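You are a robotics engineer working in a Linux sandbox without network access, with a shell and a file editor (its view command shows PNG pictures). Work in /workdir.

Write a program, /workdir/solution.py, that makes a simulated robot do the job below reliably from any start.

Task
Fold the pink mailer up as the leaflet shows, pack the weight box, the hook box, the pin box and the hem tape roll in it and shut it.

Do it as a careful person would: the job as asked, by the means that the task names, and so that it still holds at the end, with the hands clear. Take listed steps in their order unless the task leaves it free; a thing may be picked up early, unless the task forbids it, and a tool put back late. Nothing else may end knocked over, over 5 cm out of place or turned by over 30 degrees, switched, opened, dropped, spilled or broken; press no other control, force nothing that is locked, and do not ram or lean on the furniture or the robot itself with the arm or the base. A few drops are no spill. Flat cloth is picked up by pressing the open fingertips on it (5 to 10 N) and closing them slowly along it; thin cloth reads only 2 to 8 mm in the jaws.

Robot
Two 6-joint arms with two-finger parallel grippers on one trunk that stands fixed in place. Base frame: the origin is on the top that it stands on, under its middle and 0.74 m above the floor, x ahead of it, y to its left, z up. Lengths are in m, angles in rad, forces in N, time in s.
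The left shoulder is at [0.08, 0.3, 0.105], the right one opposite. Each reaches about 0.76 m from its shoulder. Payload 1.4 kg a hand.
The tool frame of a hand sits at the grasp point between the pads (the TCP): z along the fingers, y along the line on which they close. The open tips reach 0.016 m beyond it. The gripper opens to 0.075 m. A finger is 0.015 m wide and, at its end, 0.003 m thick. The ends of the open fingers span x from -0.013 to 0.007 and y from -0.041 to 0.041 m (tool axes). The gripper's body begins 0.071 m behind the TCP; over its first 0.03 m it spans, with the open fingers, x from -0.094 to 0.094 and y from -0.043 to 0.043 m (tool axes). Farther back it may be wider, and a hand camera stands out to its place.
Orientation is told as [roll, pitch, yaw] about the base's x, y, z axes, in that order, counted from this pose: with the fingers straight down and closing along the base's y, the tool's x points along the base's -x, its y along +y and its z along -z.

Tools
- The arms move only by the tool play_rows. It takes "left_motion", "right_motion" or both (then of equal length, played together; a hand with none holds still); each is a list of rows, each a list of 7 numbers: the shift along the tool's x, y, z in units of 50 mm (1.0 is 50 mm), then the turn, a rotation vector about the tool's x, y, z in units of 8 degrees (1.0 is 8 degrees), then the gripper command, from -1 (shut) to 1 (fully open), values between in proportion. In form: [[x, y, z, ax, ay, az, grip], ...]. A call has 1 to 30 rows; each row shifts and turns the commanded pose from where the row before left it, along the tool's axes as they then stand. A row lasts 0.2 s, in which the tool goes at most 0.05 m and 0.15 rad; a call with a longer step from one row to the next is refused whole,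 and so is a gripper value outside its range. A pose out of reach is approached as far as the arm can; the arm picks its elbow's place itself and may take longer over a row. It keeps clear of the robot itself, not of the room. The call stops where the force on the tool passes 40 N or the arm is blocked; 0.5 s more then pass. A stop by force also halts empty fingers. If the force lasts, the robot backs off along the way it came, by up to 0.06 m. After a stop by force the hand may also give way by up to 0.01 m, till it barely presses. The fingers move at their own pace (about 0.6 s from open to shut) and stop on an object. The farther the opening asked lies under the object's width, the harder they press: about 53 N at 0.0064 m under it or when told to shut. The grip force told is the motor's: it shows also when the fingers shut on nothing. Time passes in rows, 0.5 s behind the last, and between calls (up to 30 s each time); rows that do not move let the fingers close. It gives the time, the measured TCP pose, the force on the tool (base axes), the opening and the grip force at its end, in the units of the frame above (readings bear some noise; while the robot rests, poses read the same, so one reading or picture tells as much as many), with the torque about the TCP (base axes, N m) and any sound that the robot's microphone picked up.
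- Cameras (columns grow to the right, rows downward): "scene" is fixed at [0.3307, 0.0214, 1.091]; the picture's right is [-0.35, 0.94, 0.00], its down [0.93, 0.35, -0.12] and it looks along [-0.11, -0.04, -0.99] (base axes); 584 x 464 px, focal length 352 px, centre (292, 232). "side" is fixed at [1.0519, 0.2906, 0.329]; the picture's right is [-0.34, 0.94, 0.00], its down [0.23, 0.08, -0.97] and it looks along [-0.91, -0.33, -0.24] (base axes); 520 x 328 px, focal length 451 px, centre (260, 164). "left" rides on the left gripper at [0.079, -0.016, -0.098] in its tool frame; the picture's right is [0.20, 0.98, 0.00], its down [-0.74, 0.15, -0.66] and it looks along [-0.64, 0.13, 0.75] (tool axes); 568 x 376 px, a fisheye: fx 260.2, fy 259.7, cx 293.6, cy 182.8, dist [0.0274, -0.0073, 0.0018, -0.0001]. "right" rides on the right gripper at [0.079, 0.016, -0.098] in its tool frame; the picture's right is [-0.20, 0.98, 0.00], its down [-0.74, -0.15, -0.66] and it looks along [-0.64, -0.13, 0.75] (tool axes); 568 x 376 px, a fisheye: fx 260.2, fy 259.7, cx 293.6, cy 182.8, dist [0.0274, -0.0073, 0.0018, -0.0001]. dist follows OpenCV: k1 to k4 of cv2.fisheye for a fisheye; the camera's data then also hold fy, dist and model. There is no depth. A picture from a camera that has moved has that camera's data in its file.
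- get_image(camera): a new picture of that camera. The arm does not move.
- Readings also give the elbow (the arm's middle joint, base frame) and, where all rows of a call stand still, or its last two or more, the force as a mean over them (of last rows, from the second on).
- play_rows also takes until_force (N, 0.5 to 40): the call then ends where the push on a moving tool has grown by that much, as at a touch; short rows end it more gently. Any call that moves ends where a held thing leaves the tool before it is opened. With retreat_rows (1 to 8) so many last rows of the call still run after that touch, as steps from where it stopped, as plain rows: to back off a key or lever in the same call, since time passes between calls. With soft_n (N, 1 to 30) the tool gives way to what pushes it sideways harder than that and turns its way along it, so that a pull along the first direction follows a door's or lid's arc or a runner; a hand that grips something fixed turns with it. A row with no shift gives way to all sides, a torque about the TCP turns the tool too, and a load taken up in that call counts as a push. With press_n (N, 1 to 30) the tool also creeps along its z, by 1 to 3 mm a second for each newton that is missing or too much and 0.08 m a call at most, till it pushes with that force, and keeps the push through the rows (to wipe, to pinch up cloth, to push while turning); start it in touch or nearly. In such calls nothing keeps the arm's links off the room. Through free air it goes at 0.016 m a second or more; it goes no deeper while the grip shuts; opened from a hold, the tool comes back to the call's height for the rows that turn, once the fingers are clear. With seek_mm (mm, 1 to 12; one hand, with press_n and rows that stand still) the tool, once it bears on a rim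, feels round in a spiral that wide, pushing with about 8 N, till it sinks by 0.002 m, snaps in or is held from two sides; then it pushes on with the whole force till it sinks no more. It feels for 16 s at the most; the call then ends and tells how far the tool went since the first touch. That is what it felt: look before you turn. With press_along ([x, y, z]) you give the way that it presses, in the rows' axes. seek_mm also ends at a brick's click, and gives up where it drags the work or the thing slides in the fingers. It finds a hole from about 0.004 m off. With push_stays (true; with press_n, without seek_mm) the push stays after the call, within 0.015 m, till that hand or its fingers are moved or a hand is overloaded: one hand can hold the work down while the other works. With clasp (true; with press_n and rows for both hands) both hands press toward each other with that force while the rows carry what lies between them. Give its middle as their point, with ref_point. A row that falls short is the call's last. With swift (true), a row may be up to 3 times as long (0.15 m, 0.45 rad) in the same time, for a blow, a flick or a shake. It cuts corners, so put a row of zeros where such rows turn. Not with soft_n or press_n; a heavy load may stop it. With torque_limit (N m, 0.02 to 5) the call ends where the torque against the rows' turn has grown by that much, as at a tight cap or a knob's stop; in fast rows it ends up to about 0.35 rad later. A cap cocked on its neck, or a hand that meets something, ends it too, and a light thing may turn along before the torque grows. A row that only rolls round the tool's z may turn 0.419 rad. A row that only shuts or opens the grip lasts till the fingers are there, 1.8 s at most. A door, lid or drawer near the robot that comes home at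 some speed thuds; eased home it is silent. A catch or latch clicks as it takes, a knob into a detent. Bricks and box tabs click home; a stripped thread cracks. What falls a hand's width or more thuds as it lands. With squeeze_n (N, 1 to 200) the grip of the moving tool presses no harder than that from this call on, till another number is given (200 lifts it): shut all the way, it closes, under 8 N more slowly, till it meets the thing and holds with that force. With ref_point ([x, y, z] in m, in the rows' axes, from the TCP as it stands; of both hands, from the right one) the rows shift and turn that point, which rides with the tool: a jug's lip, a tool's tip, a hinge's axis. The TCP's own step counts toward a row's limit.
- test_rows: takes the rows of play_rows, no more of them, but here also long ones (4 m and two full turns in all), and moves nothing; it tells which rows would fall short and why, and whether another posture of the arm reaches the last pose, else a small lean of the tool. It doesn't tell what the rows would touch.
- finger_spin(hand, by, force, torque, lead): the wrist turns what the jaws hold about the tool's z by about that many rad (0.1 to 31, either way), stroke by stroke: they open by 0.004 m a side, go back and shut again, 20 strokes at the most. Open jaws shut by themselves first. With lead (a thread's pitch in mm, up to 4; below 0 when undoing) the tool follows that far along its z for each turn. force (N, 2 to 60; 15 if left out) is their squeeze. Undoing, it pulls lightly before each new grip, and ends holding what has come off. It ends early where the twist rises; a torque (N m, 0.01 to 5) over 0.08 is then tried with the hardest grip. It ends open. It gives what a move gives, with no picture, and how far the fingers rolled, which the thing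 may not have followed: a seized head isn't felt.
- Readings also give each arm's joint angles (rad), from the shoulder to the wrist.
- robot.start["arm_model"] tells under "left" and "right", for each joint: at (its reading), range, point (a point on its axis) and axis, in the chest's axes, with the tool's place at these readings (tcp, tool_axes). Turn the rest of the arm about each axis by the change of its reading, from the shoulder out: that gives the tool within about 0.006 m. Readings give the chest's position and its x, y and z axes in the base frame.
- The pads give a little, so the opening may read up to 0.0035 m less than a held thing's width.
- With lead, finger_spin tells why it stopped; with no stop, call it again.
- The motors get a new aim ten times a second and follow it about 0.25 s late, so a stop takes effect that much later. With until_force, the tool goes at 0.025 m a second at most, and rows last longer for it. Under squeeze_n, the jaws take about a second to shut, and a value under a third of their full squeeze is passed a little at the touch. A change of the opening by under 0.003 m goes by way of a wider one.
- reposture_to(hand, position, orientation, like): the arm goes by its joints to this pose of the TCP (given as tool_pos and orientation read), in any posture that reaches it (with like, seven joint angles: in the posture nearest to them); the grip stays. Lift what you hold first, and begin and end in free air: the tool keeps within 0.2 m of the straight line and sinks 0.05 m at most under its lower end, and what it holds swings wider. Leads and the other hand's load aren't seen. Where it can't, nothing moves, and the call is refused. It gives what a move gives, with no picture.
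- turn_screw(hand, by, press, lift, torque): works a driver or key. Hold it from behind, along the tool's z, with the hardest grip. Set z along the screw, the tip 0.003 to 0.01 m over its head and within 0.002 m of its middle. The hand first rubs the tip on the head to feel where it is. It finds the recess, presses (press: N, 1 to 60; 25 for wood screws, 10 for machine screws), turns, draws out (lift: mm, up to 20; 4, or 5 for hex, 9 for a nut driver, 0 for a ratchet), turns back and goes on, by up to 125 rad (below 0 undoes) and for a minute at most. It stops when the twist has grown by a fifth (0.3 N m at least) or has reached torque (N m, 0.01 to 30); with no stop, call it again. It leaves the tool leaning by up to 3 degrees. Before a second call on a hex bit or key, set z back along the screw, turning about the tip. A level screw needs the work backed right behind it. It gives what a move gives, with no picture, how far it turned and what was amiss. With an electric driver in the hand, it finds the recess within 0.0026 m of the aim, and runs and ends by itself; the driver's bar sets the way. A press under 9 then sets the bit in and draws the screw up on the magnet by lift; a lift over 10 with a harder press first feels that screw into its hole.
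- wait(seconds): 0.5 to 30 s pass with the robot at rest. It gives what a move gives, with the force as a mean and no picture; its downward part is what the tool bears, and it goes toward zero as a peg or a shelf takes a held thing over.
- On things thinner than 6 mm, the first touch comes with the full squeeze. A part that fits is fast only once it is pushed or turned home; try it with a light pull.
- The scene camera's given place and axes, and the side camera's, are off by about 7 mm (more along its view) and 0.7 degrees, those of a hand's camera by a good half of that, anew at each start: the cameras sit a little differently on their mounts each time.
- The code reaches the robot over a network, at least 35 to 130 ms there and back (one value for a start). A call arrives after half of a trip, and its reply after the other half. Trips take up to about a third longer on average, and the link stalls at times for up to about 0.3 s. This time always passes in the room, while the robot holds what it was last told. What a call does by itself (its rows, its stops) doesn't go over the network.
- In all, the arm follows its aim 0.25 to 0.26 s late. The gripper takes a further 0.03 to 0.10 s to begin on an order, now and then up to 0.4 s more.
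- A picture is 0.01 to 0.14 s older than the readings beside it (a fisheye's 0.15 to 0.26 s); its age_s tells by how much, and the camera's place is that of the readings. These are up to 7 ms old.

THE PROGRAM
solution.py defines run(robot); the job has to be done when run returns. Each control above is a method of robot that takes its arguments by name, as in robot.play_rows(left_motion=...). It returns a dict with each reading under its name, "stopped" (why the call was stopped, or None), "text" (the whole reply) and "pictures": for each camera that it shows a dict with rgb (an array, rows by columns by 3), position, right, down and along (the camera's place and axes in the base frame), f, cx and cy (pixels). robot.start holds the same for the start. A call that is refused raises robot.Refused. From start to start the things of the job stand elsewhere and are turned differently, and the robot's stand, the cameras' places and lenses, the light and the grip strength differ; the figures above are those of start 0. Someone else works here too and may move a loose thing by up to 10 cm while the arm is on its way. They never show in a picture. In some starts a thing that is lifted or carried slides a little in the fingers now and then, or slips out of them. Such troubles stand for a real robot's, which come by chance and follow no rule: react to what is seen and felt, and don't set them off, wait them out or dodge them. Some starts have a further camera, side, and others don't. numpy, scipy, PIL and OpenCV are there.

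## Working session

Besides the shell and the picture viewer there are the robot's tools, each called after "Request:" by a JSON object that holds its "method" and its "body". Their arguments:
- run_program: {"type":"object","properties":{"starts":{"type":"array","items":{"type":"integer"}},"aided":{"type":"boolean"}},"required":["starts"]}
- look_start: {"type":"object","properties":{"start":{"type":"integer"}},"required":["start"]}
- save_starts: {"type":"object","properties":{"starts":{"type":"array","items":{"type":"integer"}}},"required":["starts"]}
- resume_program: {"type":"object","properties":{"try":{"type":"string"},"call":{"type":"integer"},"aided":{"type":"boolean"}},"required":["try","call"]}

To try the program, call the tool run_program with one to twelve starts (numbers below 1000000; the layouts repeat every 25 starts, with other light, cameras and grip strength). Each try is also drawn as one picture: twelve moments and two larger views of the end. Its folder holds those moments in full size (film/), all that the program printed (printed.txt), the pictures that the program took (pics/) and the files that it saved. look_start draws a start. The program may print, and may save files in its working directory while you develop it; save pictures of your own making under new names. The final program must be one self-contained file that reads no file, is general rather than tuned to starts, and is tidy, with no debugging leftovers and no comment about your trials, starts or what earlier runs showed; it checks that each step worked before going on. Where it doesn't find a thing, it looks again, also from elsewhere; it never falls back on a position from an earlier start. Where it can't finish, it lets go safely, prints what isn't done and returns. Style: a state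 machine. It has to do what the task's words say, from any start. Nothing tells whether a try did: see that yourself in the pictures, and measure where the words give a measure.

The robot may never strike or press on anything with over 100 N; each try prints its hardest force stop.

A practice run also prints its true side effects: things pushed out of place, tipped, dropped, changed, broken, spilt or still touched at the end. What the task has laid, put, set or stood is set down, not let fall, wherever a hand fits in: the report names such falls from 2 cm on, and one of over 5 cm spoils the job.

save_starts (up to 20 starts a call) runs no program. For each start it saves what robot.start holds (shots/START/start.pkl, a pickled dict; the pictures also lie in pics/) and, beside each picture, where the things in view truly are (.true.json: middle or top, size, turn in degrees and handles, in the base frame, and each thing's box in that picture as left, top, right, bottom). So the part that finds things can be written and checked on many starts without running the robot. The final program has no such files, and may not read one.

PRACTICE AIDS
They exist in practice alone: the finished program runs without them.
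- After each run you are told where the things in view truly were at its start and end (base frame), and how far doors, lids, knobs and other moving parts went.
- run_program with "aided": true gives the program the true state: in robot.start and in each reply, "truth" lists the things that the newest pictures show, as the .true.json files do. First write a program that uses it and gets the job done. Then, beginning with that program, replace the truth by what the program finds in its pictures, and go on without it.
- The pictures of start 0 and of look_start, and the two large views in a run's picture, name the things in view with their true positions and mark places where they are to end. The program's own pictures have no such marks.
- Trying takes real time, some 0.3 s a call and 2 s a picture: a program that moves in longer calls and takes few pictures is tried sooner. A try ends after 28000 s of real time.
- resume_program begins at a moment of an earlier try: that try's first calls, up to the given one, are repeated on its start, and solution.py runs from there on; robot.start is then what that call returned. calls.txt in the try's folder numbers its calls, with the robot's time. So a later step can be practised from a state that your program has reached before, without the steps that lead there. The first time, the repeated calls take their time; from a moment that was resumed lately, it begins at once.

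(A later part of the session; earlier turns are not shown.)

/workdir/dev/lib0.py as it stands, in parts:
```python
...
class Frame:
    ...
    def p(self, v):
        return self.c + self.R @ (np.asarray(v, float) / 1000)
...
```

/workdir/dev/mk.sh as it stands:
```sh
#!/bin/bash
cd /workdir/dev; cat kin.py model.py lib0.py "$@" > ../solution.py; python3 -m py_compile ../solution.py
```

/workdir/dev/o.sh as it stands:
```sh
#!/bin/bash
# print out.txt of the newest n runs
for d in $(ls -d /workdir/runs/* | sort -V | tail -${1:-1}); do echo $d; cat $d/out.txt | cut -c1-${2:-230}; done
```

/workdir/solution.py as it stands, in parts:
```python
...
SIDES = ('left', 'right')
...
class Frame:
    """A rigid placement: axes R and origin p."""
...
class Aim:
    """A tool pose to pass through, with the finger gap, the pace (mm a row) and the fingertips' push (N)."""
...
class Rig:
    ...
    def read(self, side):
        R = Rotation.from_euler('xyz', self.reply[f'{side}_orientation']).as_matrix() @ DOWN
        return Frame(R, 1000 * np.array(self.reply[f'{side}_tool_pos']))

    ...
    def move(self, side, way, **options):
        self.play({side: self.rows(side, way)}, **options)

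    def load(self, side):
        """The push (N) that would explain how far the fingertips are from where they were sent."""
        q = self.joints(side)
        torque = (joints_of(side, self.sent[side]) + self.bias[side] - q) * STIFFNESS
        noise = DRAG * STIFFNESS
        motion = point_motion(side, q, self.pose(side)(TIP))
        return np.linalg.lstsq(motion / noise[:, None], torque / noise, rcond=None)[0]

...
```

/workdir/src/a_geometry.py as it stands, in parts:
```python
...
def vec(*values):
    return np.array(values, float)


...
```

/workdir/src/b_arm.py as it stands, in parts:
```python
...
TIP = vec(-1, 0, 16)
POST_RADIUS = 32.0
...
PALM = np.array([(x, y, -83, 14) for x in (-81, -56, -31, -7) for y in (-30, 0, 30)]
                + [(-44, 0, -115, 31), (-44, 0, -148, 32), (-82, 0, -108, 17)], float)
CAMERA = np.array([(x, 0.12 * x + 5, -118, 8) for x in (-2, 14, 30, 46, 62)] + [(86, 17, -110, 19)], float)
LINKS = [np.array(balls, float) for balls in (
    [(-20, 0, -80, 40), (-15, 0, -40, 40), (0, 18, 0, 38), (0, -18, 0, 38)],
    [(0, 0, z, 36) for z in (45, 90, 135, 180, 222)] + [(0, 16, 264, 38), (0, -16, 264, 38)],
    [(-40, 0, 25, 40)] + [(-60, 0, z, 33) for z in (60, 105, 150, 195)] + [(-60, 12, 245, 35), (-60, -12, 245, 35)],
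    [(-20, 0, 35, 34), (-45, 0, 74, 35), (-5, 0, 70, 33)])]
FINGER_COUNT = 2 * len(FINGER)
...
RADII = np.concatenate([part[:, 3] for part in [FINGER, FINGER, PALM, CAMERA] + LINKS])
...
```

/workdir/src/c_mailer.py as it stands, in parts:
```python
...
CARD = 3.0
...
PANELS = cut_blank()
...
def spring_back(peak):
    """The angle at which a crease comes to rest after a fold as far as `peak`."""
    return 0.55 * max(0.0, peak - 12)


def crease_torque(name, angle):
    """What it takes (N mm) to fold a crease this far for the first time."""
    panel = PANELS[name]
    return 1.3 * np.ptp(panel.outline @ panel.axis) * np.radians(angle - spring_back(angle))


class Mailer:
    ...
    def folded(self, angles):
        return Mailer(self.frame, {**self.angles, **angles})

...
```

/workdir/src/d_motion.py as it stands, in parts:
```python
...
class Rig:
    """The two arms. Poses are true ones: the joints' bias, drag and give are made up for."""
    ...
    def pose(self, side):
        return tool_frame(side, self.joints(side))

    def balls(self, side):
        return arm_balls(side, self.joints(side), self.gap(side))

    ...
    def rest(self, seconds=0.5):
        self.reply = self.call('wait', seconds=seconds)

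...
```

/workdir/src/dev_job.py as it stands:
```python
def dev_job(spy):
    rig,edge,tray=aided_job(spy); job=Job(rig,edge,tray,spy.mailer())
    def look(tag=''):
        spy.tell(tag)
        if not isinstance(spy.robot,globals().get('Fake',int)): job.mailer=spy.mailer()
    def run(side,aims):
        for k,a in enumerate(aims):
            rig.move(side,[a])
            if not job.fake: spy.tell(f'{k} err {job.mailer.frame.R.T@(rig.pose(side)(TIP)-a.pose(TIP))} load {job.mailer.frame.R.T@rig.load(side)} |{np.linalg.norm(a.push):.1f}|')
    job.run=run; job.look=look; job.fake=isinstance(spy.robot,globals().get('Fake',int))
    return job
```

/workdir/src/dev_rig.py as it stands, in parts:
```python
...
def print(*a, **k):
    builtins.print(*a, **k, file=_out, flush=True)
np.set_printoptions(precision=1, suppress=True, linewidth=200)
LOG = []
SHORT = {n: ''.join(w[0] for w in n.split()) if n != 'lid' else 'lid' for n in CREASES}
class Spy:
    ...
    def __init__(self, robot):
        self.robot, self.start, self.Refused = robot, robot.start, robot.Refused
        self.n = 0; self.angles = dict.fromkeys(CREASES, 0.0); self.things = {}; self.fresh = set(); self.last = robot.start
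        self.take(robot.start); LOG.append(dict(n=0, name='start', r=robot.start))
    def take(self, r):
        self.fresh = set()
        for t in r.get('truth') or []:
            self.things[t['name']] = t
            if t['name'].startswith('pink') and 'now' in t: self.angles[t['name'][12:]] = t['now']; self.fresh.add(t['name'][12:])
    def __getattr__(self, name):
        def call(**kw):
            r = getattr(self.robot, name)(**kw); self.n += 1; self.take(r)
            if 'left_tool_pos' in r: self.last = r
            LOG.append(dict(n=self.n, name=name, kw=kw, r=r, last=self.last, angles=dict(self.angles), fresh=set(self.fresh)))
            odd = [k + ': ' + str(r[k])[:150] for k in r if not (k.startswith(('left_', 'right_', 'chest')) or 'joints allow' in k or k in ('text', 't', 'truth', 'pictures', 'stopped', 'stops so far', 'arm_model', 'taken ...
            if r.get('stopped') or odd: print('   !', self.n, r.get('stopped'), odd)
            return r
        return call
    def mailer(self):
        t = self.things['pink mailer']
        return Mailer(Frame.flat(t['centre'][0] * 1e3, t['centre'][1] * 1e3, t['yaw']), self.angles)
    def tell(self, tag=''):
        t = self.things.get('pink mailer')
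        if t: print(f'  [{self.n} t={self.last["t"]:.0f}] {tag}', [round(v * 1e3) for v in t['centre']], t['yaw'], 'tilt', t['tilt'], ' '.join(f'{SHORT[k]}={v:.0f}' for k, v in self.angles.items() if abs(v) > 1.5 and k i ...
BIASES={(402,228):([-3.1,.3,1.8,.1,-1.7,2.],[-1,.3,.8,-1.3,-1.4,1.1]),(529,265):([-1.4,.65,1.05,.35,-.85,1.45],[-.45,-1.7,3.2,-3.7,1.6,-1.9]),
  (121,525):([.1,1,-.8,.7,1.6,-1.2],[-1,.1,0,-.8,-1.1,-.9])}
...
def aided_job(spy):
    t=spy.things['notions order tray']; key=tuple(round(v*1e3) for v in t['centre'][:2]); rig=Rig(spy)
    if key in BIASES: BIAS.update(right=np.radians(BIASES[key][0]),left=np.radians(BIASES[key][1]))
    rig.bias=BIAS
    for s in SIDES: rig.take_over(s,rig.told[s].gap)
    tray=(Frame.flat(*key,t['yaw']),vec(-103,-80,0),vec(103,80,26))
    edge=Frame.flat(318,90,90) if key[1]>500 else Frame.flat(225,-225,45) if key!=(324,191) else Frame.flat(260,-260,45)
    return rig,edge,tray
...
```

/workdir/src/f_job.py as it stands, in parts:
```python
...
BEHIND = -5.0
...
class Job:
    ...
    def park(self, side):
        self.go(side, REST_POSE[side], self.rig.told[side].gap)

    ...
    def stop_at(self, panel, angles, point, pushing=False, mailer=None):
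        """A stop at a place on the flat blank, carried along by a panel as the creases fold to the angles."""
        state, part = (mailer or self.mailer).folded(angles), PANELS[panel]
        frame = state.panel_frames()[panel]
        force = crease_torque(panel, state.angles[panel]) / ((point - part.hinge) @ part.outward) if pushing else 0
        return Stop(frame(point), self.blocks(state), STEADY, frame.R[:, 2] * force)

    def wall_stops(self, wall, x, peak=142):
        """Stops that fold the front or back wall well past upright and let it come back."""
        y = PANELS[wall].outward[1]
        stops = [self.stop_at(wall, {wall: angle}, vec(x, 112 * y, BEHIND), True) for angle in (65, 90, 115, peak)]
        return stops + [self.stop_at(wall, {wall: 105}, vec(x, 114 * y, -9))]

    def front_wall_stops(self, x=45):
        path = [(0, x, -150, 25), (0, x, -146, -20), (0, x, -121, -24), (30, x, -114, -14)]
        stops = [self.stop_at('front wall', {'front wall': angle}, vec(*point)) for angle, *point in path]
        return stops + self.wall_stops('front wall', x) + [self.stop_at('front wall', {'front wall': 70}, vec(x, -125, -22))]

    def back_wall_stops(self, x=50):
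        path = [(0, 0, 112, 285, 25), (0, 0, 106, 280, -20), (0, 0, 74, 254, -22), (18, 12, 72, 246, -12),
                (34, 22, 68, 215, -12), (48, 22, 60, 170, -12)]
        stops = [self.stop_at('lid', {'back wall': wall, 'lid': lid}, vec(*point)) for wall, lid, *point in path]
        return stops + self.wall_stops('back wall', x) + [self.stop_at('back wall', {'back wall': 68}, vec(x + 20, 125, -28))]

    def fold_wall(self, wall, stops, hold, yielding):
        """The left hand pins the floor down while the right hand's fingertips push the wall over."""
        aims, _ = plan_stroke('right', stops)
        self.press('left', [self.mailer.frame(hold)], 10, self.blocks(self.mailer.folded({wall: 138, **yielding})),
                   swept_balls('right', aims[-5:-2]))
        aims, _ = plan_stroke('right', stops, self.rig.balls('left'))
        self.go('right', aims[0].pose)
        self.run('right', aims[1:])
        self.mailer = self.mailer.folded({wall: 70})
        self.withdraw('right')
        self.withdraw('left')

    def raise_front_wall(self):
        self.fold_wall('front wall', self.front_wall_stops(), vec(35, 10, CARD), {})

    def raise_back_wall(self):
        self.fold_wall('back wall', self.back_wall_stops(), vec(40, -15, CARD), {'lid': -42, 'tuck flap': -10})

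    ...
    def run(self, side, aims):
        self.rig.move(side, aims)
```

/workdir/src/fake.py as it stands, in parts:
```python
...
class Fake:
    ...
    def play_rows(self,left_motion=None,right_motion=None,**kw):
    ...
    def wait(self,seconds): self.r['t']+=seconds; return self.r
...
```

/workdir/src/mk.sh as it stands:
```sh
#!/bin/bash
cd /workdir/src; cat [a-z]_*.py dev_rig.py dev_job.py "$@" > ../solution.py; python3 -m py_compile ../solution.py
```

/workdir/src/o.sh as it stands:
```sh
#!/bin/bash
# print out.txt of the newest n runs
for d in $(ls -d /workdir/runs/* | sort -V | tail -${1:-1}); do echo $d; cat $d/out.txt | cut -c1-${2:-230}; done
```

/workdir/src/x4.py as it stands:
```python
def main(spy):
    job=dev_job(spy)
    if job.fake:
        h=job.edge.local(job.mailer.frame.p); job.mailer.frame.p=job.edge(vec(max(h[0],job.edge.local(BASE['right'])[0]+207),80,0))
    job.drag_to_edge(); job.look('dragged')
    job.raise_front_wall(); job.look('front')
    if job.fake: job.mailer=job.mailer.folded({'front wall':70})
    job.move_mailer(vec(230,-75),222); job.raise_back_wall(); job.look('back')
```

Request:
{"method": "resume_program", "body": {"try": "030_start0", "call": 43, "aided": true}}

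```text
start 0: the program ran to its end; ended at 149 s after 5 calls; force stops 0; side effects: hem mailer is still touched; hem mailer right dust is still touched; picture: runs/031_start0/film.png
truly, at the start (base frame, m): pink mailer middle [0.092, -0.106, 0.002], turned 45.0 degrees; weight box middle [0.339, 0.238, 0.014], turned -42.0 degrees; pink mailer inside top [0.089, -0.103, 0.003], turned 45.0 degrees; hook box middle [0.41, 0.164, 0.015], turned -49.0 degrees; pin box middle [0.395, 0.292, 0.014], turned -44.0 degrees; hem tape roll middle [0.466, 0.219, 0.015], turned -46.0 degrees; notions order tray middle [0.402, 0.228, 0.005], turned -46.0 degrees; bobbin cover middle [0.481, 0.403, 0.018], turned 45.0 degrees; thread guide post middle [0.431, 0.445, 0.027], turned 45.0 degrees; bobbin case middle [0.544, 0.332, 0.007], turned 45.0 degrees; pin rack middle [0.484, 0.442, 0.009], turned 45.0 degrees; spool felt middle [0.528, 0.45, 0.015], turned 45.0 degrees; spool pin middle [0.481, 0.495, 0.051], turned 45.0 degrees; wound bobbin middle [0.594, 0.382, 0.006], turned 45.0 degrees; hem guide middle [0.629, 0.31, 0.008], turned 45.0 degrees; pink mailer right front ear middle [0.247, -0.086, 0.002], turned to -0.0 degrees (shut 90.0, open 0.0)
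truly, at the end (base frame, m): pink mailer middle [0.238, -0.077, 0.002], turned -136.0 degrees; weight box middle [0.339, 0.238, 0.014], turned -42.0 degrees; pink mailer inside top [0.241, -0.08, 0.003], turned -136.0 degrees; hook box middle [0.41, 0.164, 0.015], turned -49.0 degrees; pin box middle [0.395, 0.292, 0.014], turned -44.0 degrees; hem tape roll middle [0.466, 0.219, 0.015], turned -46.0 degrees; pink mailer right lid wing middle [0.238, -0.236, 0.119], turned to 0.3 degrees (shut 90.0, open 0.0); pink mailer front wall middle [0.185, -0.023, 0.031], turned to 67.2 degrees (shut 90.0, open 0.0); pink mailer right back ear middle [0.2, -0.215, 0.032], turned to 0.4 degrees (shut 90.0, open 0.0); pink mailer lid middle [0.317, -0.158, 0.118], turned to -15.3 degrees (shut 90.0, open 0.0); pink mailer back wall middle [0.289, -0.129, 0.033], turned to 74.5 degrees (shut 90.0, open 0.0); pink mailer right outer wall middle [0.145, -0.169, 0.002], turned to 0.0 degrees (shut 90.0, open 0.0); pink mailer right front ear middle [0.096, -0.109, 0.03], turned to -0.7 degrees (shut 90.0, open 0.0); pink mailer right wall top middle [0.119, -0.194, 0.002], turned to -0.0 degrees (shut 90.0, open 0.0); pink mailer tuck flap middle [0.351, -0.192, 0.196], turned to -1.3 degrees (shut 90.0, open 0.0); pink mailer left outer wall middle [0.332, 0.014, 0.002], turned to 0.0 degrees (shut 90.0, open 0.0)
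truly, parts that move: pink mailer right front ear turns from 90 (shut) to 0 (open) degrees: -0 at the start, -0.7 to -0 on the way, -0.7 at the end; pink mailer front wall turns from 90 (shut) to 0 (open) degrees: 0 at the start, 0 to 134.6 on the way, 67.2 at the end; pink mailer back wall turns from 90 (shut) to 0 (open) degrees: -0 at the start, -0.3 to 127.5 on the way, 74.5 at the end; pink mailer right outer wall turns from 90 (shut) to 0 (open) degrees: 0 at the start, 0 to 0.4 on the way, 0 at the end; pink mailer right back ear turns from 90 (shut) to 0 (open) degrees: 0 at the start, 0 to 0.4 on the way, 0.4 at the end; pink mailer right wall top turns from 90 (shut) to 0 (open) degrees: 0 at the start, 0 to 0 on the way, -0 at the end; pink mailer left outer wall turns from 90 (shut) to 0 (open) degrees: 0 at the start, 0 to 0.1 on the way, 0 at the end; pink mailer left front ear turns from 90 (shut) to 0 (open) degrees: -0 at the start, -0.7 to -0 on the way, -0.7 at the end
```

```bash
cd /workdir/src; ./o.sh 1 170
```

```text
/workdir/runs/031_start0
  [0 t=102] start [238, -77, 2] -135.0 tilt 0 fw=67 bw=126 lid=-30
  [1 t=107] held [238, -77, 2] -135.0 tilt 0 fw=67 bw=126 lid=-30
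  [2 t=128] held [238, -77, 2] -135.0 tilt 0 fw=67 bw=128 lid=-32
  [3 t=130] off [238, -77, 2] -136.0 tilt 0 fw=67 bw=75 lid=-15
  [4 t=133] free [238, -77, 2] -136.0 tilt 0 fw=67 bw=75 lid=-15
  [5 t=149] free [238, -77, 2] -136.0 tilt 0 fw=67 bw=74 lid=-15
```

```bash
cd /workdir/src; cat > x5.py <<'EOF'
def main(spy):
    spy.tell('start')
    spy.play_rows(right_motion=[[0,0,-.4,0,0,0,-1]]*3); spy.tell('off')
    spy.play_rows(right_motion=[[0,0,-.4,0,0,0,-1]]*2); spy.tell('off')
EOF
./mk.sh x5.py
```

```text
(no output)
```

Request:
{"method": "resume_program", "body": {"try": "031_start0", "call": 47, "aided": true}}

```text
start 0: the program ran to its end; ended at 135 s after 2 calls; force stops 0; side effects: hem mailer is still touched; hem mailer right dust is still touched; picture: runs/032_start0/film.png
truly, at the start (base frame, m): pink mailer middle [0.092, -0.106, 0.002], turned 45.0 degrees; weight box middle [0.339, 0.238, 0.014], turned -42.0 degrees; pink mailer inside top [0.089, -0.103, 0.003], turned 45.0 degrees; hook box middle [0.41, 0.164, 0.015], turned -49.0 degrees; pin box middle [0.395, 0.292, 0.014], turned -44.0 degrees; hem tape roll middle [0.466, 0.219, 0.015], turned -46.0 degrees; notions order tray middle [0.402, 0.228, 0.005], turned -46.0 degrees; bobbin cover middle [0.481, 0.403, 0.018], turned 45.0 degrees; thread guide post middle [0.431, 0.445, 0.027], turned 45.0 degrees; bobbin case middle [0.544, 0.332, 0.007], turned 45.0 degrees; pin rack middle [0.484, 0.442, 0.009], turned 45.0 degrees; spool felt middle [0.528, 0.45, 0.015], turned 45.0 degrees; spool pin middle [0.481, 0.495, 0.051], turned 45.0 degrees; wound bobbin middle [0.594, 0.382, 0.006], turned 45.0 degrees; hem guide middle [0.629, 0.31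, 0.008], turned 45.0 degrees; pink mailer right front ear middle [0.247, -0.086, 0.002], turned to -0.0 degrees (shut 90.0, open 0.0)
truly, at the end (base frame, m): pink mailer middle [0.238, -0.077, 0.002], turned -136.0 degrees; weight box middle [0.339, 0.238, 0.014], turned -42.0 degrees; pink mailer inside top [0.241, -0.08, 0.003], turned -136.0 degrees; hook box middle [0.41, 0.164, 0.015], turned -49.0 degrees; pin box middle [0.395, 0.292, 0.014], turned -44.0 degrees; hem tape roll middle [0.466, 0.219, 0.015], turned -46.0 degrees; pink mailer right lid wing middle [0.241, -0.239, 0.117], turned to 0.3 degrees (shut 90.0, open 0.0); pink mailer front wall middle [0.185, -0.023, 0.031], turned to 67.3 degrees (shut 90.0, open 0.0); pink mailer lid middle [0.32, -0.161, 0.116], turned to -15.2 degrees (shut 90.0, open 0.0); pink mailer right back ear middle [0.201, -0.216, 0.031], turned to 0.4 degrees (shut 90.0, open 0.0); pink mailer back wall middle [0.29, -0.13, 0.033], turned to 72.7 degrees (shut 90.0, open 0.0); pink mailer right outer wall middle [0.145, -0.169, 0.002], turned to 0.0 degrees (shut 90.0, open 0.0); pink mailer right front ear middle [0.096, -0.109, 0.03], turned to -0.7 degrees (shut 90.0, open 0.0); pink mailer tuck flap middle [0.355, -0.196, 0.193], turned to -1.3 degrees (shut 90.0, open 0.0); pink mailer right wall top middle [0.119, -0.194, 0.002], turned to -0.0 degrees (shut 90.0, open 0.0); pink mailer left outer wall middle [0.332, 0.014, 0.002], turned to 0.0 degrees (shut 90.0, open 0.0)
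truly, parts that move: pink mailer right front ear turns from 90 (shut) to 0 (open) degrees: -0 at the start, -0.7 to -0 on the way, -0.7 at the end; pink mailer back wall turns from 90 (shut) to 0 (open) degrees: 126.2 at the start, 72.7 to 127.5 on the way, 72.7 at the end; pink mailer front wall turns from 90 (shut) to 0 (open) degrees: 67.3 at the start, 67.3 to 67.3 on the way, 67.3 at the end; pink mailer lid turns from 90 (shut) to 0 (open) degrees: -29.9 at the start, -31.6 to -15.2 on the way, -15.2 at the end; pink mailer right back ear turns from 90 (shut) to 0 (open) degrees: 0.4 at the start, 0.4 to 0.4 on the way, 0.4 at the end; pink mailer right lid wing turns from 90 (shut) to 0 (open) degrees: 0.3 at the start, 0.3 to 0.3 on the way, 0.3 at the end; pink mailer right outer wall turns from 90 (shut) to 0 (open) degrees: 0.1 at the start, 0 to 0.1 on the way, 0 at the end; pink mailer right wall top turns from 90 (shut) to 0 (open) degrees: -0 at the start, -0 to -0 on the way, -0 at the end
```

```bash
cd /workdir/src; ./o.sh 1 170; tail -8 ../runs/031_start0/calls.txt | cut -c1-100
```

```text
/workdir/runs/032_start0
  [0 t=133] start [238, -77, 2] -136.0 tilt 0 fw=67 bw=75 lid=-15
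   ! 1 None ['right hand out of reach, approached as far as the arm can: row 1 (row 1: joint 4 at its end (1 is at the shoulder); short by 0.01 m and 0.0 rad)']
  [1 t=134] off [238, -77, 2] -136.0 tilt 0 fw=67 bw=73 lid=-15
   ! 2 None ['right hand out of reach, approached as far as the arm can: row 1 (row 1: joint 4 at its end (1 is at the shoulder); short by 0.019 m and 0.0 rad)']
  [2 t=135] off [238, -77, 2] -136.0 tilt 0 fw=67 bw=73 lid=-15
41 99.2 s play_rows
42 100.4 s play_rows
43 101.6 s play_rows
44 107.1 s wait
45 127.7 s wait
46 129.7 s play_rows
47 133.3 s wait
48 148.9 s wait
```

```bash
cd /workdir/src; python3 - <<'EOF'
s=open('dev_rig.py').read()
s=s.replace("self.n = 0; self.angles","self.job = None; self.n = 0; self.angles")
s=s.replace("fresh=set(self.fresh)))","fresh=set(self.fresh), state=self.state()))")
s=s.replace("    def mailer(self):","""    def state(self):
        if not self.job: return None
        g=self.job.rig; f=lambda F:(F.R.tolist(),F.p.tolist())
        return dict(sent={s:f(g.sent[s]) for s in SIDES},told={s:(f(a.pose),float(a.gap),a.push.tolist()) for s,a in g.told.items()},slack={s:g.slack[s].tolist() for s in SIDES},
            angles={k:float(v) for k,v in self.angles.items()},things={k:v for k,v in self.things.items() if k in ('pink mailer','notions order tray') or k.endswith((' box','roll'))},first=self.first)
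    def mailer(self):""")
s=s.replace("self.take(robot.start); LOG","self.first=0\n        if STATE: self.angles.update(STATE['angles']); self.things.update(STATE['things']); self.n=STATE['n']\n        self.take(robot.start); LOG")
s=s.replace("LOG = []","LOG = []; STATE = None")
s=s.replace("    tray=(Frame.flat","""    if STATE and STATE.get('sent'):
        for s in SIDES:
            rig.sent[s]=Frame(*STATE['sent'][s]); p,g,push=STATE['told'][s]; rig.told[s]=Aim(Frame(*p),g,push=push); rig.slack[s]=np.array(STATE['slack'][s])
    tray=(Frame.flat""")
open('dev_rig.py','w').write(s)
s=open('dev_job.py').read()
s=s.replace("job.run=run;","spy.job=job; job.run=run;")
open('dev_job.py','w').write(s)
open('mk.sh','w').write('''#!/bin/bash
# mk.sh xN.py [RUN CALL]
cd /workdir/src; cat [a-z]_*.py dev_rig.py dev_job.py $1 > ../solution.py
[ -n "$2" ] && python3 - $2 $3 >> ../solution.py <<'EOP'
import sys,pickle,glob
L=pickle.load(open(glob.glob(f'../runs/{sys.argv[1]}*/log.pkl')[0],'rb')); e=[e for e in L if e['n']==int(sys.argv[2])][0]
st=e.get('state') or dict(angles=e['angles'],things={t['name']:t for t in L[0]['r']['truth'] if t['name']=='notions order tray'})
print('STATE =',repr({**st,'n':e['n']}))
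EOP
python3 -m py_compile ../solution.py
''')
EOF
cat > x5.py <<'EOF'
STATE=dict(n=47,angles={},things={'notions order tray':dict(centre=[.402,.228,.005],yaw=-46)})
def main(spy):
    job=dev_job(spy); job.look(); p=job.rig.told['right'].pose
    job.rig.move('right',[Aim(Frame(p=(50,-50,-50))@p,0)]); job.look()
EOF
./mk.sh x5.py
```

```text
(no output)
```

Request:
{"method": "resume_program", "body": {"try": "031_start0", "call": 47, "aided": true}}

```text
start 0: the program ran to its end; ended at 136 s after 1 calls; force stops 0; side effects: hem mailer is still touched; picture: runs/033_start0/film.png
truly, at the start (base frame, m): pink mailer middle [0.092, -0.106, 0.002], turned 45.0 degrees; weight box middle [0.339, 0.238, 0.014], turned -42.0 degrees; pink mailer inside top [0.089, -0.103, 0.003], turned 45.0 degrees; hook box middle [0.41, 0.164, 0.015], turned -49.0 degrees; pin box middle [0.395, 0.292, 0.014], turned -44.0 degrees; hem tape roll middle [0.466, 0.219, 0.015], turned -46.0 degrees; notions order tray middle [0.402, 0.228, 0.005], turned -46.0 degrees; bobbin cover middle [0.481, 0.403, 0.018], turned 45.0 degrees; thread guide post middle [0.431, 0.445, 0.027], turned 45.0 degrees; bobbin case middle [0.544, 0.332, 0.007], turned 45.0 degrees; pin rack middle [0.484, 0.442, 0.009], turned 45.0 degrees; spool felt middle [0.528, 0.45, 0.015], turned 45.0 degrees; spool pin middle [0.481, 0.495, 0.051], turned 45.0 degrees; wound bobbin middle [0.594, 0.382, 0.006], turned 45.0 degrees; hem guide middle [0.629, 0.31, 0.008], turned 45.0 degrees; pink mailer right front ear middle [0.247, -0.086, 0.002], turned to -0.0 degrees (shut 90.0, open 0.0)
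truly, at the end (base frame, m): pink mailer middle [0.238, -0.077, 0.002], turned -136.0 degrees; weight box middle [0.339, 0.238, 0.014], turned -42.0 degrees; pink mailer inside top [0.241, -0.08, 0.003], turned -136.0 degrees; hook box middle [0.41, 0.164, 0.015], turned -49.0 degrees; pin box middle [0.395, 0.292, 0.014], turned -44.0 degrees; hem tape roll middle [0.466, 0.219, 0.015], turned -46.0 degrees; pink mailer front wall middle [0.185, -0.023, 0.031], turned to 67.2 degrees (shut 90.0, open 0.0); pink mailer right lid wing middle [0.247, -0.245, 0.113], turned to 0.3 degrees (shut 90.0, open 0.0); pink mailer back wall middle [0.291, -0.132, 0.032], turned to 68.4 degrees (shut 90.0, open 0.0); pink mailer right outer wall middle [0.145, -0.169, 0.002], turned to 0.0 degrees (shut 90.0, open 0.0); pink mailer right front ear middle [0.096, -0.109, 0.03], turned to -0.7 degrees (shut 90.0, open 0.0); pink mailer right back ear middle [0.202, -0.218, 0.031], turned to 0.4 degrees (shut 90.0, open 0.0); pink mailer lid middle [0.326, -0.167, 0.112], turned to -15.3 degrees (shut 90.0, open 0.0); pink mailer right wall top middle [0.119, -0.194, 0.002], turned to -0.0 degrees (shut 90.0, open 0.0); pink mailer tuck flap middle [0.365, -0.207, 0.184], turned to -1.3 degrees (shut 90.0, open 0.0); pink mailer left outer wall middle [0.332, 0.014, 0.002], turned to 0.0 degrees (shut 90.0, open 0.0)
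truly, parts that move: pink mailer right front ear turns from 90 (shut) to 0 (open) degrees: -0 at the start, -0.7 to -0 on the way, -0.7 at the end; pink mailer back wall turns from 90 (shut) to 0 (open) degrees: 126.2 at the start, 68.4 to 127.5 on the way, 68.4 at the end; pink mailer front wall turns from 90 (shut) to 0 (open) degrees: 67.3 at the start, 67.2 to 67.3 on the way, 67.2 at the end; pink mailer lid turns from 90 (shut) to 0 (open) degrees: -29.9 at the start, -31.6 to -15.3 on the way, -15.3 at the end; pink mailer right back ear turns from 90 (shut) to 0 (open) degrees: 0.4 at the start, 0.4 to 0.4 on the way, 0.4 at the end; pink mailer right lid wing turns from 90 (shut) to 0 (open) degrees: 0.3 at the start, 0.3 to 0.3 on the way, 0.3 at the end; pink mailer right outer wall turns from 90 (shut) to 0 (open) degrees: 0.1 at the start, 0 to 0.1 on the way, 0 at the end; pink mailer right wall top turns from 90 (shut) to 0 (open) degrees: -0 at the start, -0 to -0 on the way, -0 at the end
```

```bash
cd /workdir/src; cat > x5.py <<'EOF'
def main(spy):
    rig=Rig(spy); R=rig.read('right').R; d=R.T@vec(95,-95,0)/50/8
    for holds in ((30,),(30,30,30)):
        for s in holds: spy.wait(seconds=s); spy.tell('held')
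        spy.play_rows(right_motion=[[*map(float,d),0,0,0,-1]]*8); spy.tell('off')
        spy.play_rows(right_motion=[[*map(float,-d*2/3),0,0,0,-1]]*12); spy.tell('on')
EOF
./mk.sh x5.py
```

```text
(no output)
```

Request:
{"method": "resume_program", "body": {"try": "031_start0", "call": 45, "aided": true}}

```text
start 0: the program ran to its end; ended at 260 s after 8 calls; force stops 0; side effects: hem mailer is still touched; hem mailer back is still touched; hem mailer flap is still touched; picture: runs/034_start0/film.png
truly, at the start (base frame, m): pink mailer middle [0.092, -0.106, 0.002], turned 45.0 degrees; weight box middle [0.339, 0.238, 0.014], turned -42.0 degrees; pink mailer inside top [0.089, -0.103, 0.003], turned 45.0 degrees; hook box middle [0.41, 0.164, 0.015], turned -49.0 degrees; pin box middle [0.395, 0.292, 0.014], turned -44.0 degrees; hem tape roll middle [0.466, 0.219, 0.015], turned -46.0 degrees; notions order tray middle [0.402, 0.228, 0.005], turned -46.0 degrees; bobbin cover middle [0.481, 0.403, 0.018], turned 45.0 degrees; thread guide post middle [0.431, 0.445, 0.027], turned 45.0 degrees; bobbin case middle [0.544, 0.332, 0.007], turned 45.0 degrees; pin rack middle [0.484, 0.442, 0.009], turned 45.0 degrees; spool felt middle [0.528, 0.45, 0.015], turned 45.0 degrees; spool pin middle [0.481, 0.495, 0.051], turned 45.0 degrees; wound bobbin middle [0.594, 0.382, 0.006], turned 45.0 degrees; hem guide middle [0.629, 0.31, 0.008], turned 45.0 degrees; pink mailer right front ear middle [0.247, -0.086, 0.002], turned to -0.0 degrees (shut 90.0, open 0.0)
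truly, at the end (base frame, m): pink mailer middle [0.237, -0.075, 0.002], turned -136.0 degrees; weight box middle [0.339, 0.238, 0.014], turned -42.0 degrees; pink mailer inside top [0.24, -0.078, 0.003], turned -136.0 degrees; hook box middle [0.41, 0.164, 0.015], turned -49.0 degrees; pin box middle [0.395, 0.292, 0.014], turned -44.0 degrees; hem tape roll middle [0.466, 0.219, 0.015], turned -46.0 degrees; pink mailer back wall middle [0.269, -0.108, 0.029], turned to 122.1 degrees (shut 90.0, open 0.0); pink mailer front wall middle [0.184, -0.02, 0.031], turned to 67.1 degrees (shut 90.0, open 0.0); pink mailer right back ear middle [0.181, -0.195, 0.028], turned to 0.4 degrees (shut 90.0, open 0.0); pink mailer right outer wall middle [0.143, -0.166, 0.002], turned to 0.0 degrees (shut 90.0, open 0.0); pink mailer right front ear middle [0.095, -0.106, 0.03], turned to -0.6 degrees (shut 90.0, open 0.0); pink mailer right lid wing middle [0.172, -0.167, 0.12], turned to 0.2 degrees (shut 90.0, open 0.0); pink mailer lid middle [0.252, -0.09, 0.119], turned to -24.7 degrees (shut 90.0, open 0.0); pink mailer right wall top middle [0.117, -0.191, 0.002], turned to -0.0 degrees (shut 90.0, open 0.0); pink mailer right inner wall middle [0.092, -0.216, 0.002], turned to -0.0 degrees (shut 90.0, open 0.0); pink mailer left outer wall middle [0.331, 0.016, 0.002], turned to 0.0 degrees (shut 90.0, open 0.0)
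truly, parts that move: pink mailer right front ear turns from 90 (shut) to 0 (open) degrees: -0 at the start, -0.7 to -0 on the way, -0.6 at the end; pink mailer back wall turns from 90 (shut) to 0 (open) degrees: 126.2 at the start, 68.4 to 128.2 on the way, 122.1 at the end; pink mailer front wall turns from 90 (shut) to 0 (open) degrees: 67.3 at the start, 67.1 to 67.3 on the way, 67.1 at the end; pink mailer lid turns from 90 (shut) to 0 (open) degrees: -29.9 at the start, -32.5 to -15.6 on the way, -24.7 at the end; pink mailer right back ear turns from 90 (shut) to 0 (open) degrees: 0.4 at the start, 0.4 to 0.4 on the way, 0.4 at the end; pink mailer right lid wing turns from 90 (shut) to 0 (open) degrees: 0.3 at the start, 0.2 to 0.3 on the way, 0.2 at the end; pink mailer right outer wall turns from 90 (shut) to 0 (open) degrees: 0.1 at the start, 0 to 0.1 on the way, 0 at the end; pink mailer right wall top turns from 90 (shut) to 0 (open) degrees: -0 at the start, -0 to -0 on the way, -0 at the end
```

```bash
cd /workdir/src; ./o.sh 1 170
```

```text
/workdir/runs/034_start0
  [1 t=158] held [238, -77, 2] -135.0 tilt 0 fw=67 bw=128 lid=-32
  [2 t=160] off [238, -77, 2] -135.0 tilt 0 fw=67 bw=68 lid=-16
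  [3 t=164] on [238, -77, 2] -135.0 tilt 0 fw=67 bw=124 lid=-27
  [4 t=194] held [238, -76, 2] -136.0 tilt 0 fw=67 bw=124 lid=-28
  [5 t=225] held [237, -75, 2] -136.0 tilt 0 fw=67 bw=124 lid=-28
  [6 t=255] held [237, -75, 2] -136.0 tilt 0 fw=67 bw=124 lid=-28
  [7 t=257] off [237, -75, 2] -136.0 tilt 0 fw=67 bw=68 lid=-16
  [8 t=260] on [237, -75, 2] -136.0 tilt 0 fw=67 bw=122 lid=-25
```

```bash
cd /workdir/src
python3 - <<'EOF'
s=open('c_mailer.py').read()
s=s.replace('''    return 1.3 * np.ptp(panel.outline @ panel.axis) * np.radians(angle - spring_back(angle))''','''    pinched = 50 * max(0, angle - 134) if name in ('front wall', 'back wall') else 0
    return 1.3 * np.ptp(panel.outline @ panel.axis) * np.radians(angle - spring_back(angle)) + pinched''')
open('c_mailer.py','w').write(s)
s=open('f_job.py').read()
a=s.index("    def wall_stops(");b=s.index("    def front_wall_stops(")
s=s[:a]+'''    def wall_stops(self, wall, x):
        """Stops that fold the front or back wall well past upright and let it come back."""
        y = PANELS[wall].outward[1]
        stops = [self.stop_at(wall, {wall: angle, 'lid': self.lid_yield(wall, angle)}, vec(x, 114 * y, BEHIND), True)
                 for angle in (65, 90, 115, 134, 140, 146, 152)]
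        return stops + [self.stop_at(wall, {wall: angle}, vec(x, 114 * y, -9)) for angle in (135, 105)]

    def lid_yield(self, wall, angle):
        """The lid's angle when the hand that holds the floor is in its way."""
        return min(0, 1.1 * (103 - angle)) if wall == 'back wall' else 0

'''+s[b:]
s=s.replace("self.mailer.folded({wall: 138, **yielding})","self.mailer.folded({wall: 142, 'lid': self.lid_yield(wall, 142)})").replace("stops, hold, yielding):","stops, hold):")
s=s.replace("vec(35, 10, CARD), {})","vec(35, 15, CARD))").replace("CARD), {'lid': -42, 'tuck flap': -10})","CARD))").replace("aims[-5:-2]","aims[-8:-3]")
s=s.replace("        self.run('right', aims[1:])\n","        self.run('right', aims[1:-3])\n        self.rig.rest(self.dwell)\n        self.look('held')\n        self.run('right', aims[-3:])\n")
s=s.replace("{'front wall': 70}, vec(x, -125, -22))]","{'front wall': 85}, vec(x, -125, -28))]").replace("{'back wall': 68}, vec(x + 20, 125, -28))]","{'back wall': 80, 'lid': -30}, vec(x + 20, 115, -40))]")
open('f_job.py','w').write(s)
s=open('x4.py').read()
s=s.replace("job.raise_front_wall();","job.dwell=3; job.raise_front_wall();").replace("job.raise_back_wall();","job.dwell=8; job.raise_back_wall(); job.park('right');")
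open('x4.py','w').write(s)
EOF
./mk.sh x4.py; python3 fake.py 0 | grep -v -e gap\ 0 -e carried | cut -c1-330
```

```text
  [0 t=0] dragged [92, -106, 2] 45.0 tilt 0 
   stroke right 5 [0, 0, 0, 0, 0, 0, 0, 0, 0, 0, 0, 0, 0, 0] ['48>108 c-149', '48>108 c-149', '48>108 c-149', '48>108 c-149', '48>108 c-149', '48>108 c-149', '48>108 c-149', '48>108 c-149', '36>112 c-146', '36>112 c-146', '36>112 c-146', '36>112 c-146', '36>112 c-146', '36>112 c-146']
   press left 0.0 24>-90 c45
   stroke right 5 [0, 0, 0, 0, 0, 0, 0, 0, 0, 0, 0, 0, 0, 0] ['48>108 c-149', '48>108 c-149', '48>108 c-149', '48>108 c-149', '48>108 c-149', '48>108 c-149', '48>108 c-149', '48>108 c-149', '36>112 c-146', '36>112 c-146', '36>112 c-146', '36>112 c-146', '36>112 c-146', '36>112 c-146']
  [14 t=25] held [92, -106, 2] 45.0 tilt 0 
  [19 t=33] front [92, -106, 2] 45.0 tilt 0 
   way 2 [(200, -125, 0), (210, -115, 0), (220, -105, 0), (230, -95, 0), (230, -85, 0), (230, -75, 0), (230, -75, 0), (230, -75, 0), (230, -75, 0), (230, -75, 0), (230, -75, 0), (230, -75, 0)]
   legs 12.0 [('left', '15>-90 c0', 50, 13)]
   stroke right 13 [0, 0, 0, 1, 0, 0, 0, 0, 0, 0, 0, 0, 0, 0, 0, 0] ['48>72 c130', '48>72 c130', '60>75 c138', '60>75 c138', '60>75 c154', '60>90 c173', '60>105 c-166', '60>105 c-166', '60>105 c-166', '48>108 c-149', '36>112 c-146', '36>112 c-146', '36>112 c-146', '48>108 c-166', '60>105 c-179', '60>90 c160']
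   press left 28.0 24>-30 c49
   stroke right 13 [0, 0, 0, 1, 0, 0, 0, 0, 0, 0, 0, 0, 0, 0, 0, 0] ['48>72 c130', '48>72 c130', '60>75 c138', '60>75 c138', '60>75 c154', '60>90 c173', '60>105 c-166', '60>105 c-166', '60>105 c-166', '48>108 c-149', '36>112 c-146', '36>112 c-146', '36>112 c-146', '48>108 c-166', '60>105 c-179', '60>90 c160']
   FAKE: robot gap 24, table gap -28
   FAKE: robot gap 24, table gap -56
   FAKE: robot gap 24, table gap -43
  [43 t=91] held [92, -106, 2] 45.0 tilt 0 
   FAKE: robot gap 15, table gap 33
   FAKE: robot gap 15, table gap 49
  [49 t=103] back [92, -106, 2] 45.0 tilt 0 
robot time 103 cpu 7.3
```

Request:
{"method": "run_program", "body": {"starts": [0], "aided": true}}

```text
start 0: the program ran to its end; ended at 136 s after 58 calls; force stops 0; side effects: none; picture: runs/035_start0/film.png
truly, at the start (base frame, m): pink mailer middle [0.092, -0.106, 0.002], turned 45.0 degrees; weight box middle [0.339, 0.238, 0.014], turned -42.0 degrees; pink mailer inside top [0.089, -0.103, 0.003], turned 45.0 degrees; hook box middle [0.41, 0.164, 0.015], turned -49.0 degrees; pin box middle [0.395, 0.292, 0.014], turned -44.0 degrees; hem tape roll middle [0.466, 0.219, 0.015], turned -46.0 degrees; notions order tray middle [0.402, 0.228, 0.005], turned -46.0 degrees; bobbin cover middle [0.481, 0.403, 0.018], turned 45.0 degrees; thread guide post middle [0.431, 0.445, 0.027], turned 45.0 degrees; bobbin case middle [0.544, 0.332, 0.007], turned 45.0 degrees; pin rack middle [0.484, 0.442, 0.009], turned 45.0 degrees; spool felt middle [0.528, 0.45, 0.015], turned 45.0 degrees; spool pin middle [0.481, 0.495, 0.051], turned 45.0 degrees; wound bobbin middle [0.594, 0.382, 0.006], turned 45.0 degrees; hem guide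 middle [0.629, 0.31, 0.008], turned 45.0 degrees; pink mailer right front ear middle [0.247, -0.086, 0.002], turned to -0.0 degrees (shut 90.0, open 0.0)
truly, at the end (base frame, m): pink mailer middle [0.228, -0.056, 0.002], turned -133.0 degrees; weight box middle [0.339, 0.238, 0.014], turned -42.0 degrees; pink mailer inside top [0.231, -0.059, 0.003], turned -133.0 degrees; hook box middle [0.41, 0.164, 0.015], turned -49.0 degrees; pin box middle [0.395, 0.292, 0.014], turned -44.0 degrees; hem tape roll middle [0.466, 0.219, 0.015], turned -46.0 degrees; pink mailer front wall middle [0.18, -0.011, 0.034], turned to 87.0 degrees (shut 90.0, open 0.0); pink mailer back wall middle [0.281, -0.107, 0.033], turned to 72.8 degrees (shut 90.0, open 0.0); pink mailer right front ear middle [0.089, -0.092, 0.032], turned to -22.1 degrees (shut 90.0, open 0.0); pink mailer right outer wall middle [0.138, -0.151, 0.002], turned to 0.1 degrees (shut 90.0, open 0.0); pink mailer tuck flap middle [0.353, -0.174, 0.189], turned to -1.4 degrees (shut 90.0, open 0.0); pink mailer right back ear middle [0.197, -0.197, 0.031], turned to -1.3 degrees (shut 90.0, open 0.0); pink mailer right lid wing middle [0.238, -0.219, 0.116], turned to 0.2 degrees (shut 90.0, open 0.0); pink mailer right wall top middle [0.113, -0.177, 0.002], turned to -0.0 degrees (shut 90.0, open 0.0); pink mailer lid middle [0.314, -0.138, 0.115], turned to -17.9 degrees (shut 90.0, open 0.0); pink mailer left front ear middle [0.256, 0.085, 0.032], turned to -22.1 degrees (shut 90.0, open 0.0)
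truly, parts that move: pink mailer right front ear turns from 90 (shut) to 0 (open) degrees: -0 at the start, -48.3 to -0 on the way, -22.1 at the end; pink mailer front wall turns from 90 (shut) to 0 (open) degrees: 0 at the start, 0 to 152.2 on the way, 87 at the end; pink mailer back wall turns from 90 (shut) to 0 (open) degrees: -0 at the start, -0.2 to 135.2 on the way, 72.8 at the end; pink mailer right outer wall turns from 90 (shut) to 0 (open) degrees: 0 at the start, 0 to 0.8 on the way, 0.1 at the end; pink mailer right back ear turns from 90 (shut) to 0 (open) degrees: 0 at the start, -1.7 to 0.1 on the way, -1.3 at the end; pink mailer right wall top turns from 90 (shut) to 0 (open) degrees: 0 at the start, 0 to 0 on the way, -0 at the end; pink mailer left outer wall turns from 90 (shut) to 0 (open) degrees: 0 at the start, 0 to 0.4 on the way, 0 at the end; pink mailer left front ear turns from 90 (shut) to 0 (open) degrees: -0 at the start, -48.3 to -0 on the way, -22.1 at the end
```

```bash
cd /workdir/src; ./o.sh 1 170 | sed -n '/dragged/,$p' | grep -v -e stroke -e way
```

```text
  [9 t=17] dragged [194, -148, 2] 46.0 tilt 0 
   press left 0.0 24>-90 c45
  [13 t=34] 0 err [-0.2 -0.2 -0.3] load [ 0.8  1.3 -1.3] |0.0| [194, -148, 2] 46.0 tilt 0 
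  [14 t=35] 1 err [-1.9  0.9 -2.1] load [ 0.8  0.3 -0.1] |0.0| [194, -148, 2] 46.0 tilt 0 
  [15 t=36] 2 err [ -0.8  -7.3 -12.8] load [-0.1  0.3  4.1] |0.0| [194, -148, 2] 46.0 tilt 0 fw=15
  [16 t=38] 3 err [ 1.5 -5.4 -5.4] load [-0.2  4.3  2.5] |3.1| [194, -148, 2] 46.0 tilt 0 fw=57
  [17 t=39] 4 err [ 2.3 -2.8 -4.5] load [-0.1  4.3  1.2] |4.1| [194, -148, 2] 46.0 tilt 0 fw=83
  [18 t=40] 5 err [-0.2 -1.6 -4.4] load [ 0.3  5.2 -1.5] |5.0| [194, -148, 2] 46.0 tilt 0 fw=108
  [19 t=41] 6 err [ 0.  -1.  -4.6] load [-0.1  4.2 -2.5] |5.8| [194, -148, 2] 46.0 tilt 0 fw=127
  [20 t=42] 7 err [-0.7  1.4 -6.4] load [-1.4  5.  -4.2] |12.0| [194, -148, 2] 46.0 tilt 0 fw=136 lfe=-2 rfe=-2
  [21 t=43] 8 err [-0.8  2.2 -7.9] load [ -1.2   7.8 -10.8] |18.2| [194, -148, 2] 46.0 tilt 0 fw=142 lfe=-14 rfe=-14
  [22 t=44] 9 err [-1.6  1.7 -8.5] load [ -1.3   9.4 -17.5] |24.5| [194, -148, 2] 46.0 tilt 0 fw=148 lfe=-28 rfe=-28
  [23 t=48] held [194, -148, 2] 46.0 tilt 0 fw=152 lfe=-48 rfe=-48
  [24 t=50] 0 err [-0.8 -3.  -4.1] load [-0.3 -0.6  2. ] |0.0| [194, -148, 2] 46.0 tilt 0 fw=124 lfe=-22 rfe=-22
  [25 t=51] 1 err [-0.9 -1.4 -1.3] load [-0.4 -0.6  1.4] |0.0| [194, -148, 2] 46.0 tilt 0 fw=99 lfe=-22 rfe=-22
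  [26 t=52] 2 err [-0.2  1.1  0.2] load [-0.7 -1.1  1.3] |0.0| [194, -148, 2] 46.0 tilt 0 fw=87 lfe=-22 rfe=-22
  [28 t=55] front [194, -148, 2] 46.0 tilt 0 fw=87 lfe=-22 rfe=-22
   legs 12.0 [('left', '15>-90 c0', 50, 13)]
   gap 2.6
  [35 t=79] carried [238, -79, 2] -138.0 tilt 0 fw=87 lfe=-22 rfe=-22
   press left 39.0 24>-59 c46
  [40 t=98] 0 err [ 1.3 -1.  -0.3] load [-2.  -0.5 -1.1] |0.0| [238, -79, 2] -138.0 tilt 0 fw=87 lfe=-22 rfe=-22
  [41 t=100] 1 err [ 3.8  1.3 -2.9] load [-3.  -1.4 -0.3] |0.0| [238, -76, 2] -137.0 tilt 0 fw=88 rfe=-22
  [42 t=102] 2 err [ 4.7 -0.4 -8.4] load [-2.6 -1.4  0.8] |0.0| [238, -76, 5] -136.0 tilt 3 fw=91 bw=14 lid=10 rfe=-22
  [43 t=104] 3 err [ 0.7  6.8 -4.6] load [-3.1 -3.5 -1.3] |0.0| [238, -75, 5] -136.0 tilt 3 fw=91 bw=33 lid=11 rfe=-22
  [44 t=106] 4 err [-1.5  7.  -1.8] load [-1.2 -4.1 -1.7] |0.0| [238, -75, 5] -136.0 tilt 3 fw=91 bw=42 lid=9 rfe=-22
  [45 t=108] 5 err [-2.7 -0.5  5.4] load [-0.3 -5.4 -2.2] |3.1| [228, -56, 2] -133.0 tilt 0 fw=97 bw=53 lid=2 rfe=-22
  [46 t=109] 6 err [-1.1 -0.1  0.6] load [-0.6 -5.5 -1. ] |4.1| [228, -56, 2] -133.0 tilt 0 fw=97 bw=68 rfe=-22
  [47 t=110] 7 err [ 1.1 -5.7  6.7] load [-1.  -4.8 -4.2] |5.0| [228, -56, 2] -133.0 tilt 0 fw=97 bw=94 rfe=-22
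  [48 t=111] 8 err [ 1.7 -3.3  3.3] load [-1.5 -5.7 -6.4] |5.8| [228, -56, 2] -133.0 tilt 0 fw=97 bw=107 lid=-2 rfe=-22
  [49 t=113] 9 err [ 0.6 -6.4  4.7] load [ -0.1  -7.7 -11.9] |12.0| [228, -56, 2] -133.0 tilt 0 fw=97 bw=115 lid=-13 rfe=-22
   ! 50 None ['the left forearm leant on something, up to 6 N: ']
  [50 t=114] 10 err [ 2.4 -9.   2.3] load [  1.   -7.3 -13.8] |18.2| [228, -56, 2] -133.0 tilt 0 fw=97 bw=124 lid=-24 tf=-2 rfe=-22
   ! 51 None ['the left forearm leant on something, up to 8 N: ']
  [51 t=115] 11 err [  4.9 -10.6  -1.6] load [  2.1  -6.7 -17.2] |24.5| [228, -56, 2] -133.0 tilt 0 fw=97 bw=134 lid=-36 tf=-2 rfe=-22
  [52 t=123] held [228, -56, 2] -133.0 tilt 0 fw=97 bw=135 lid=-37 tf=-2 rfe=-22 rbe=-2
   ! 53 None ['the left forearm leant on something, up to 7 N: ']
  [53 t=126] 0 err [ 1.7  3.2 -4.7] load [-0.4  0.6  2.5] |0.0| [228, -56, 2] -133.0 tilt 0 fw=97 bw=101 lid=-18 rfe=-22
  [54 t=127] 1 err [ 0.4  0.5 -0.8] load [0.7 1.3 1.2] |0.0| [228, -56, 2] -133.0 tilt 0 fw=97 bw=77 lid=-18 rfe=-22
  [55 t=129] 2 err [ 1.1 -1.6 -0.8] load [0.6 1.3 0.6] |0.0| [228, -56, 2] -133.0 tilt 0 fw=97 bw=73 lid=-18 rfe=-22
  [58 t=136] back [228, -56, 2] -133.0 tilt 0 fw=87 bw=73 lid=-18 lfe=-22 rfe=-22
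```

```bash
cd /workdir/src; cat > t.py <<'EOF'
exec(open('fake.py').read().split("if __name__")[0])
L=pickle.load(open('/workdir/runs/035_start0/log.pkl','rb'))
names=['finger']*FINGER_COUNT+['palm']*len(PALM)+['cam']*len(CAMERA)+sum([[n]*len(l) for n,l in zip(('turret','upper','fore','wrist'),LINKS)],[])
B=BIASES[(402,228)]
for e in L:
    if e['n'] in (49,50,51,53):
        rig=Rig.__new__(Rig); rig.reply=e['last']; rig.bias=dict(right=np.radians(B[0]),left=np.radians(B[1]))
        l,r=rig.balls('left')[0],rig.balls('right')[0]
        g=np.hypot(l[:,0],l[:,1])-RADII-POST_RADIUS; d=np.linalg.norm(l[:,None]-r,axis=-1)-RADII[:,None]-RADII; i,j=np.unravel_index(d.argmin(),d.shape)
        print(e['n'],'post',round(g.min()),names[g.argmin()],l[g.argmin()],'arms',round(d.min()),names[i],names[j],l[i], 'F',e['last']['left_wrist_force'],rig.pose('left')(TIP))
print([x for x in L if x['n']==50][0]['r']['text'][-700:])
EOF
python3 t.py
```

```text
49 post 52 fore [114.  -34.3 241.9] arms 46 finger finger [173.9 -95.4  45.8] F [-0.1, 0.2, 16.3] [195.  -87.2  -0.4]
50 post 51 fore [112.4 -34.5 241.3] arms 40 finger finger [ 171.1 -100.7   35. ] F [0.8, 1.1, 15.8] [195.  -87.   -0.5]
51 post 49 fore [110.2 -35.3 240.5] arms 35 finger finger [178.2 -92.9  33.5] F [0.2, -0.4, 15.6] [195.  -86.9  -0.5]
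53 post 49 fore [110.2 -35.5 240.4] arms 62 finger finger [ 170.5 -100.8   34.3] F [-2.7, -0.1, 15.8] [195.  -86.9  -0.6]
 -0.17]
left_finger_gap: 0.0
left_gripper_force: 40.0
left_joint angles: [1.363, 0.351, 0.0, 1.897, 0.531, 1.679, -0.949]
left_elbow: [0.0831, 0.1921, 0.353]
right_tool_pos: [0.2177, -0.1312, 0.0498]
right_orientation: [0.665, -0.557, 0.951]
right_wrist_force: [5.1, -1.6, 10.0]
right_ft_torque: [0.11, 0.11, -0.04]
right_finger_gap: 0.0
right_gripper_force: 38.1
right_joint angles: [0.358, -0.031, 0.0, 2.299, 0.878, 0.731, -0.792]
right_elbow: [0.071, -0.296, 0.3689]
right joints allow a turn about the tool's z of: [3.142, -0.349]
the left forearm leant on something, up to 6 N
chest position: [-0.0001, -0.0, 0.1049]
chest axes: [[1.0, 0.0, 0.0002], [0.0, 1.0, -0.0001], [-0.0002, 0.0001, 1.0]]
```

```bash
cd /workdir/runs/035_start0; ls film; python3 - <<'EOF'
import cv2,glob,numpy as np
f=sorted(glob.glob('film/*'))[-3:-1]
cv2.imwrite('/tmp/a.png',np.hstack([cv2.resize(cv2.imread(x)[40:280,200:480],None,fx=2,fy=2) for x in f]))
EOF
```

```text
00_0s.png
01_14s.png
02_24s.png
03_37s.png
04_50s.png
05_61s.png
06_68s.png
07_87s.png
08_102s.png
09_114s.png
10_123s.png
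11_136s.png
```

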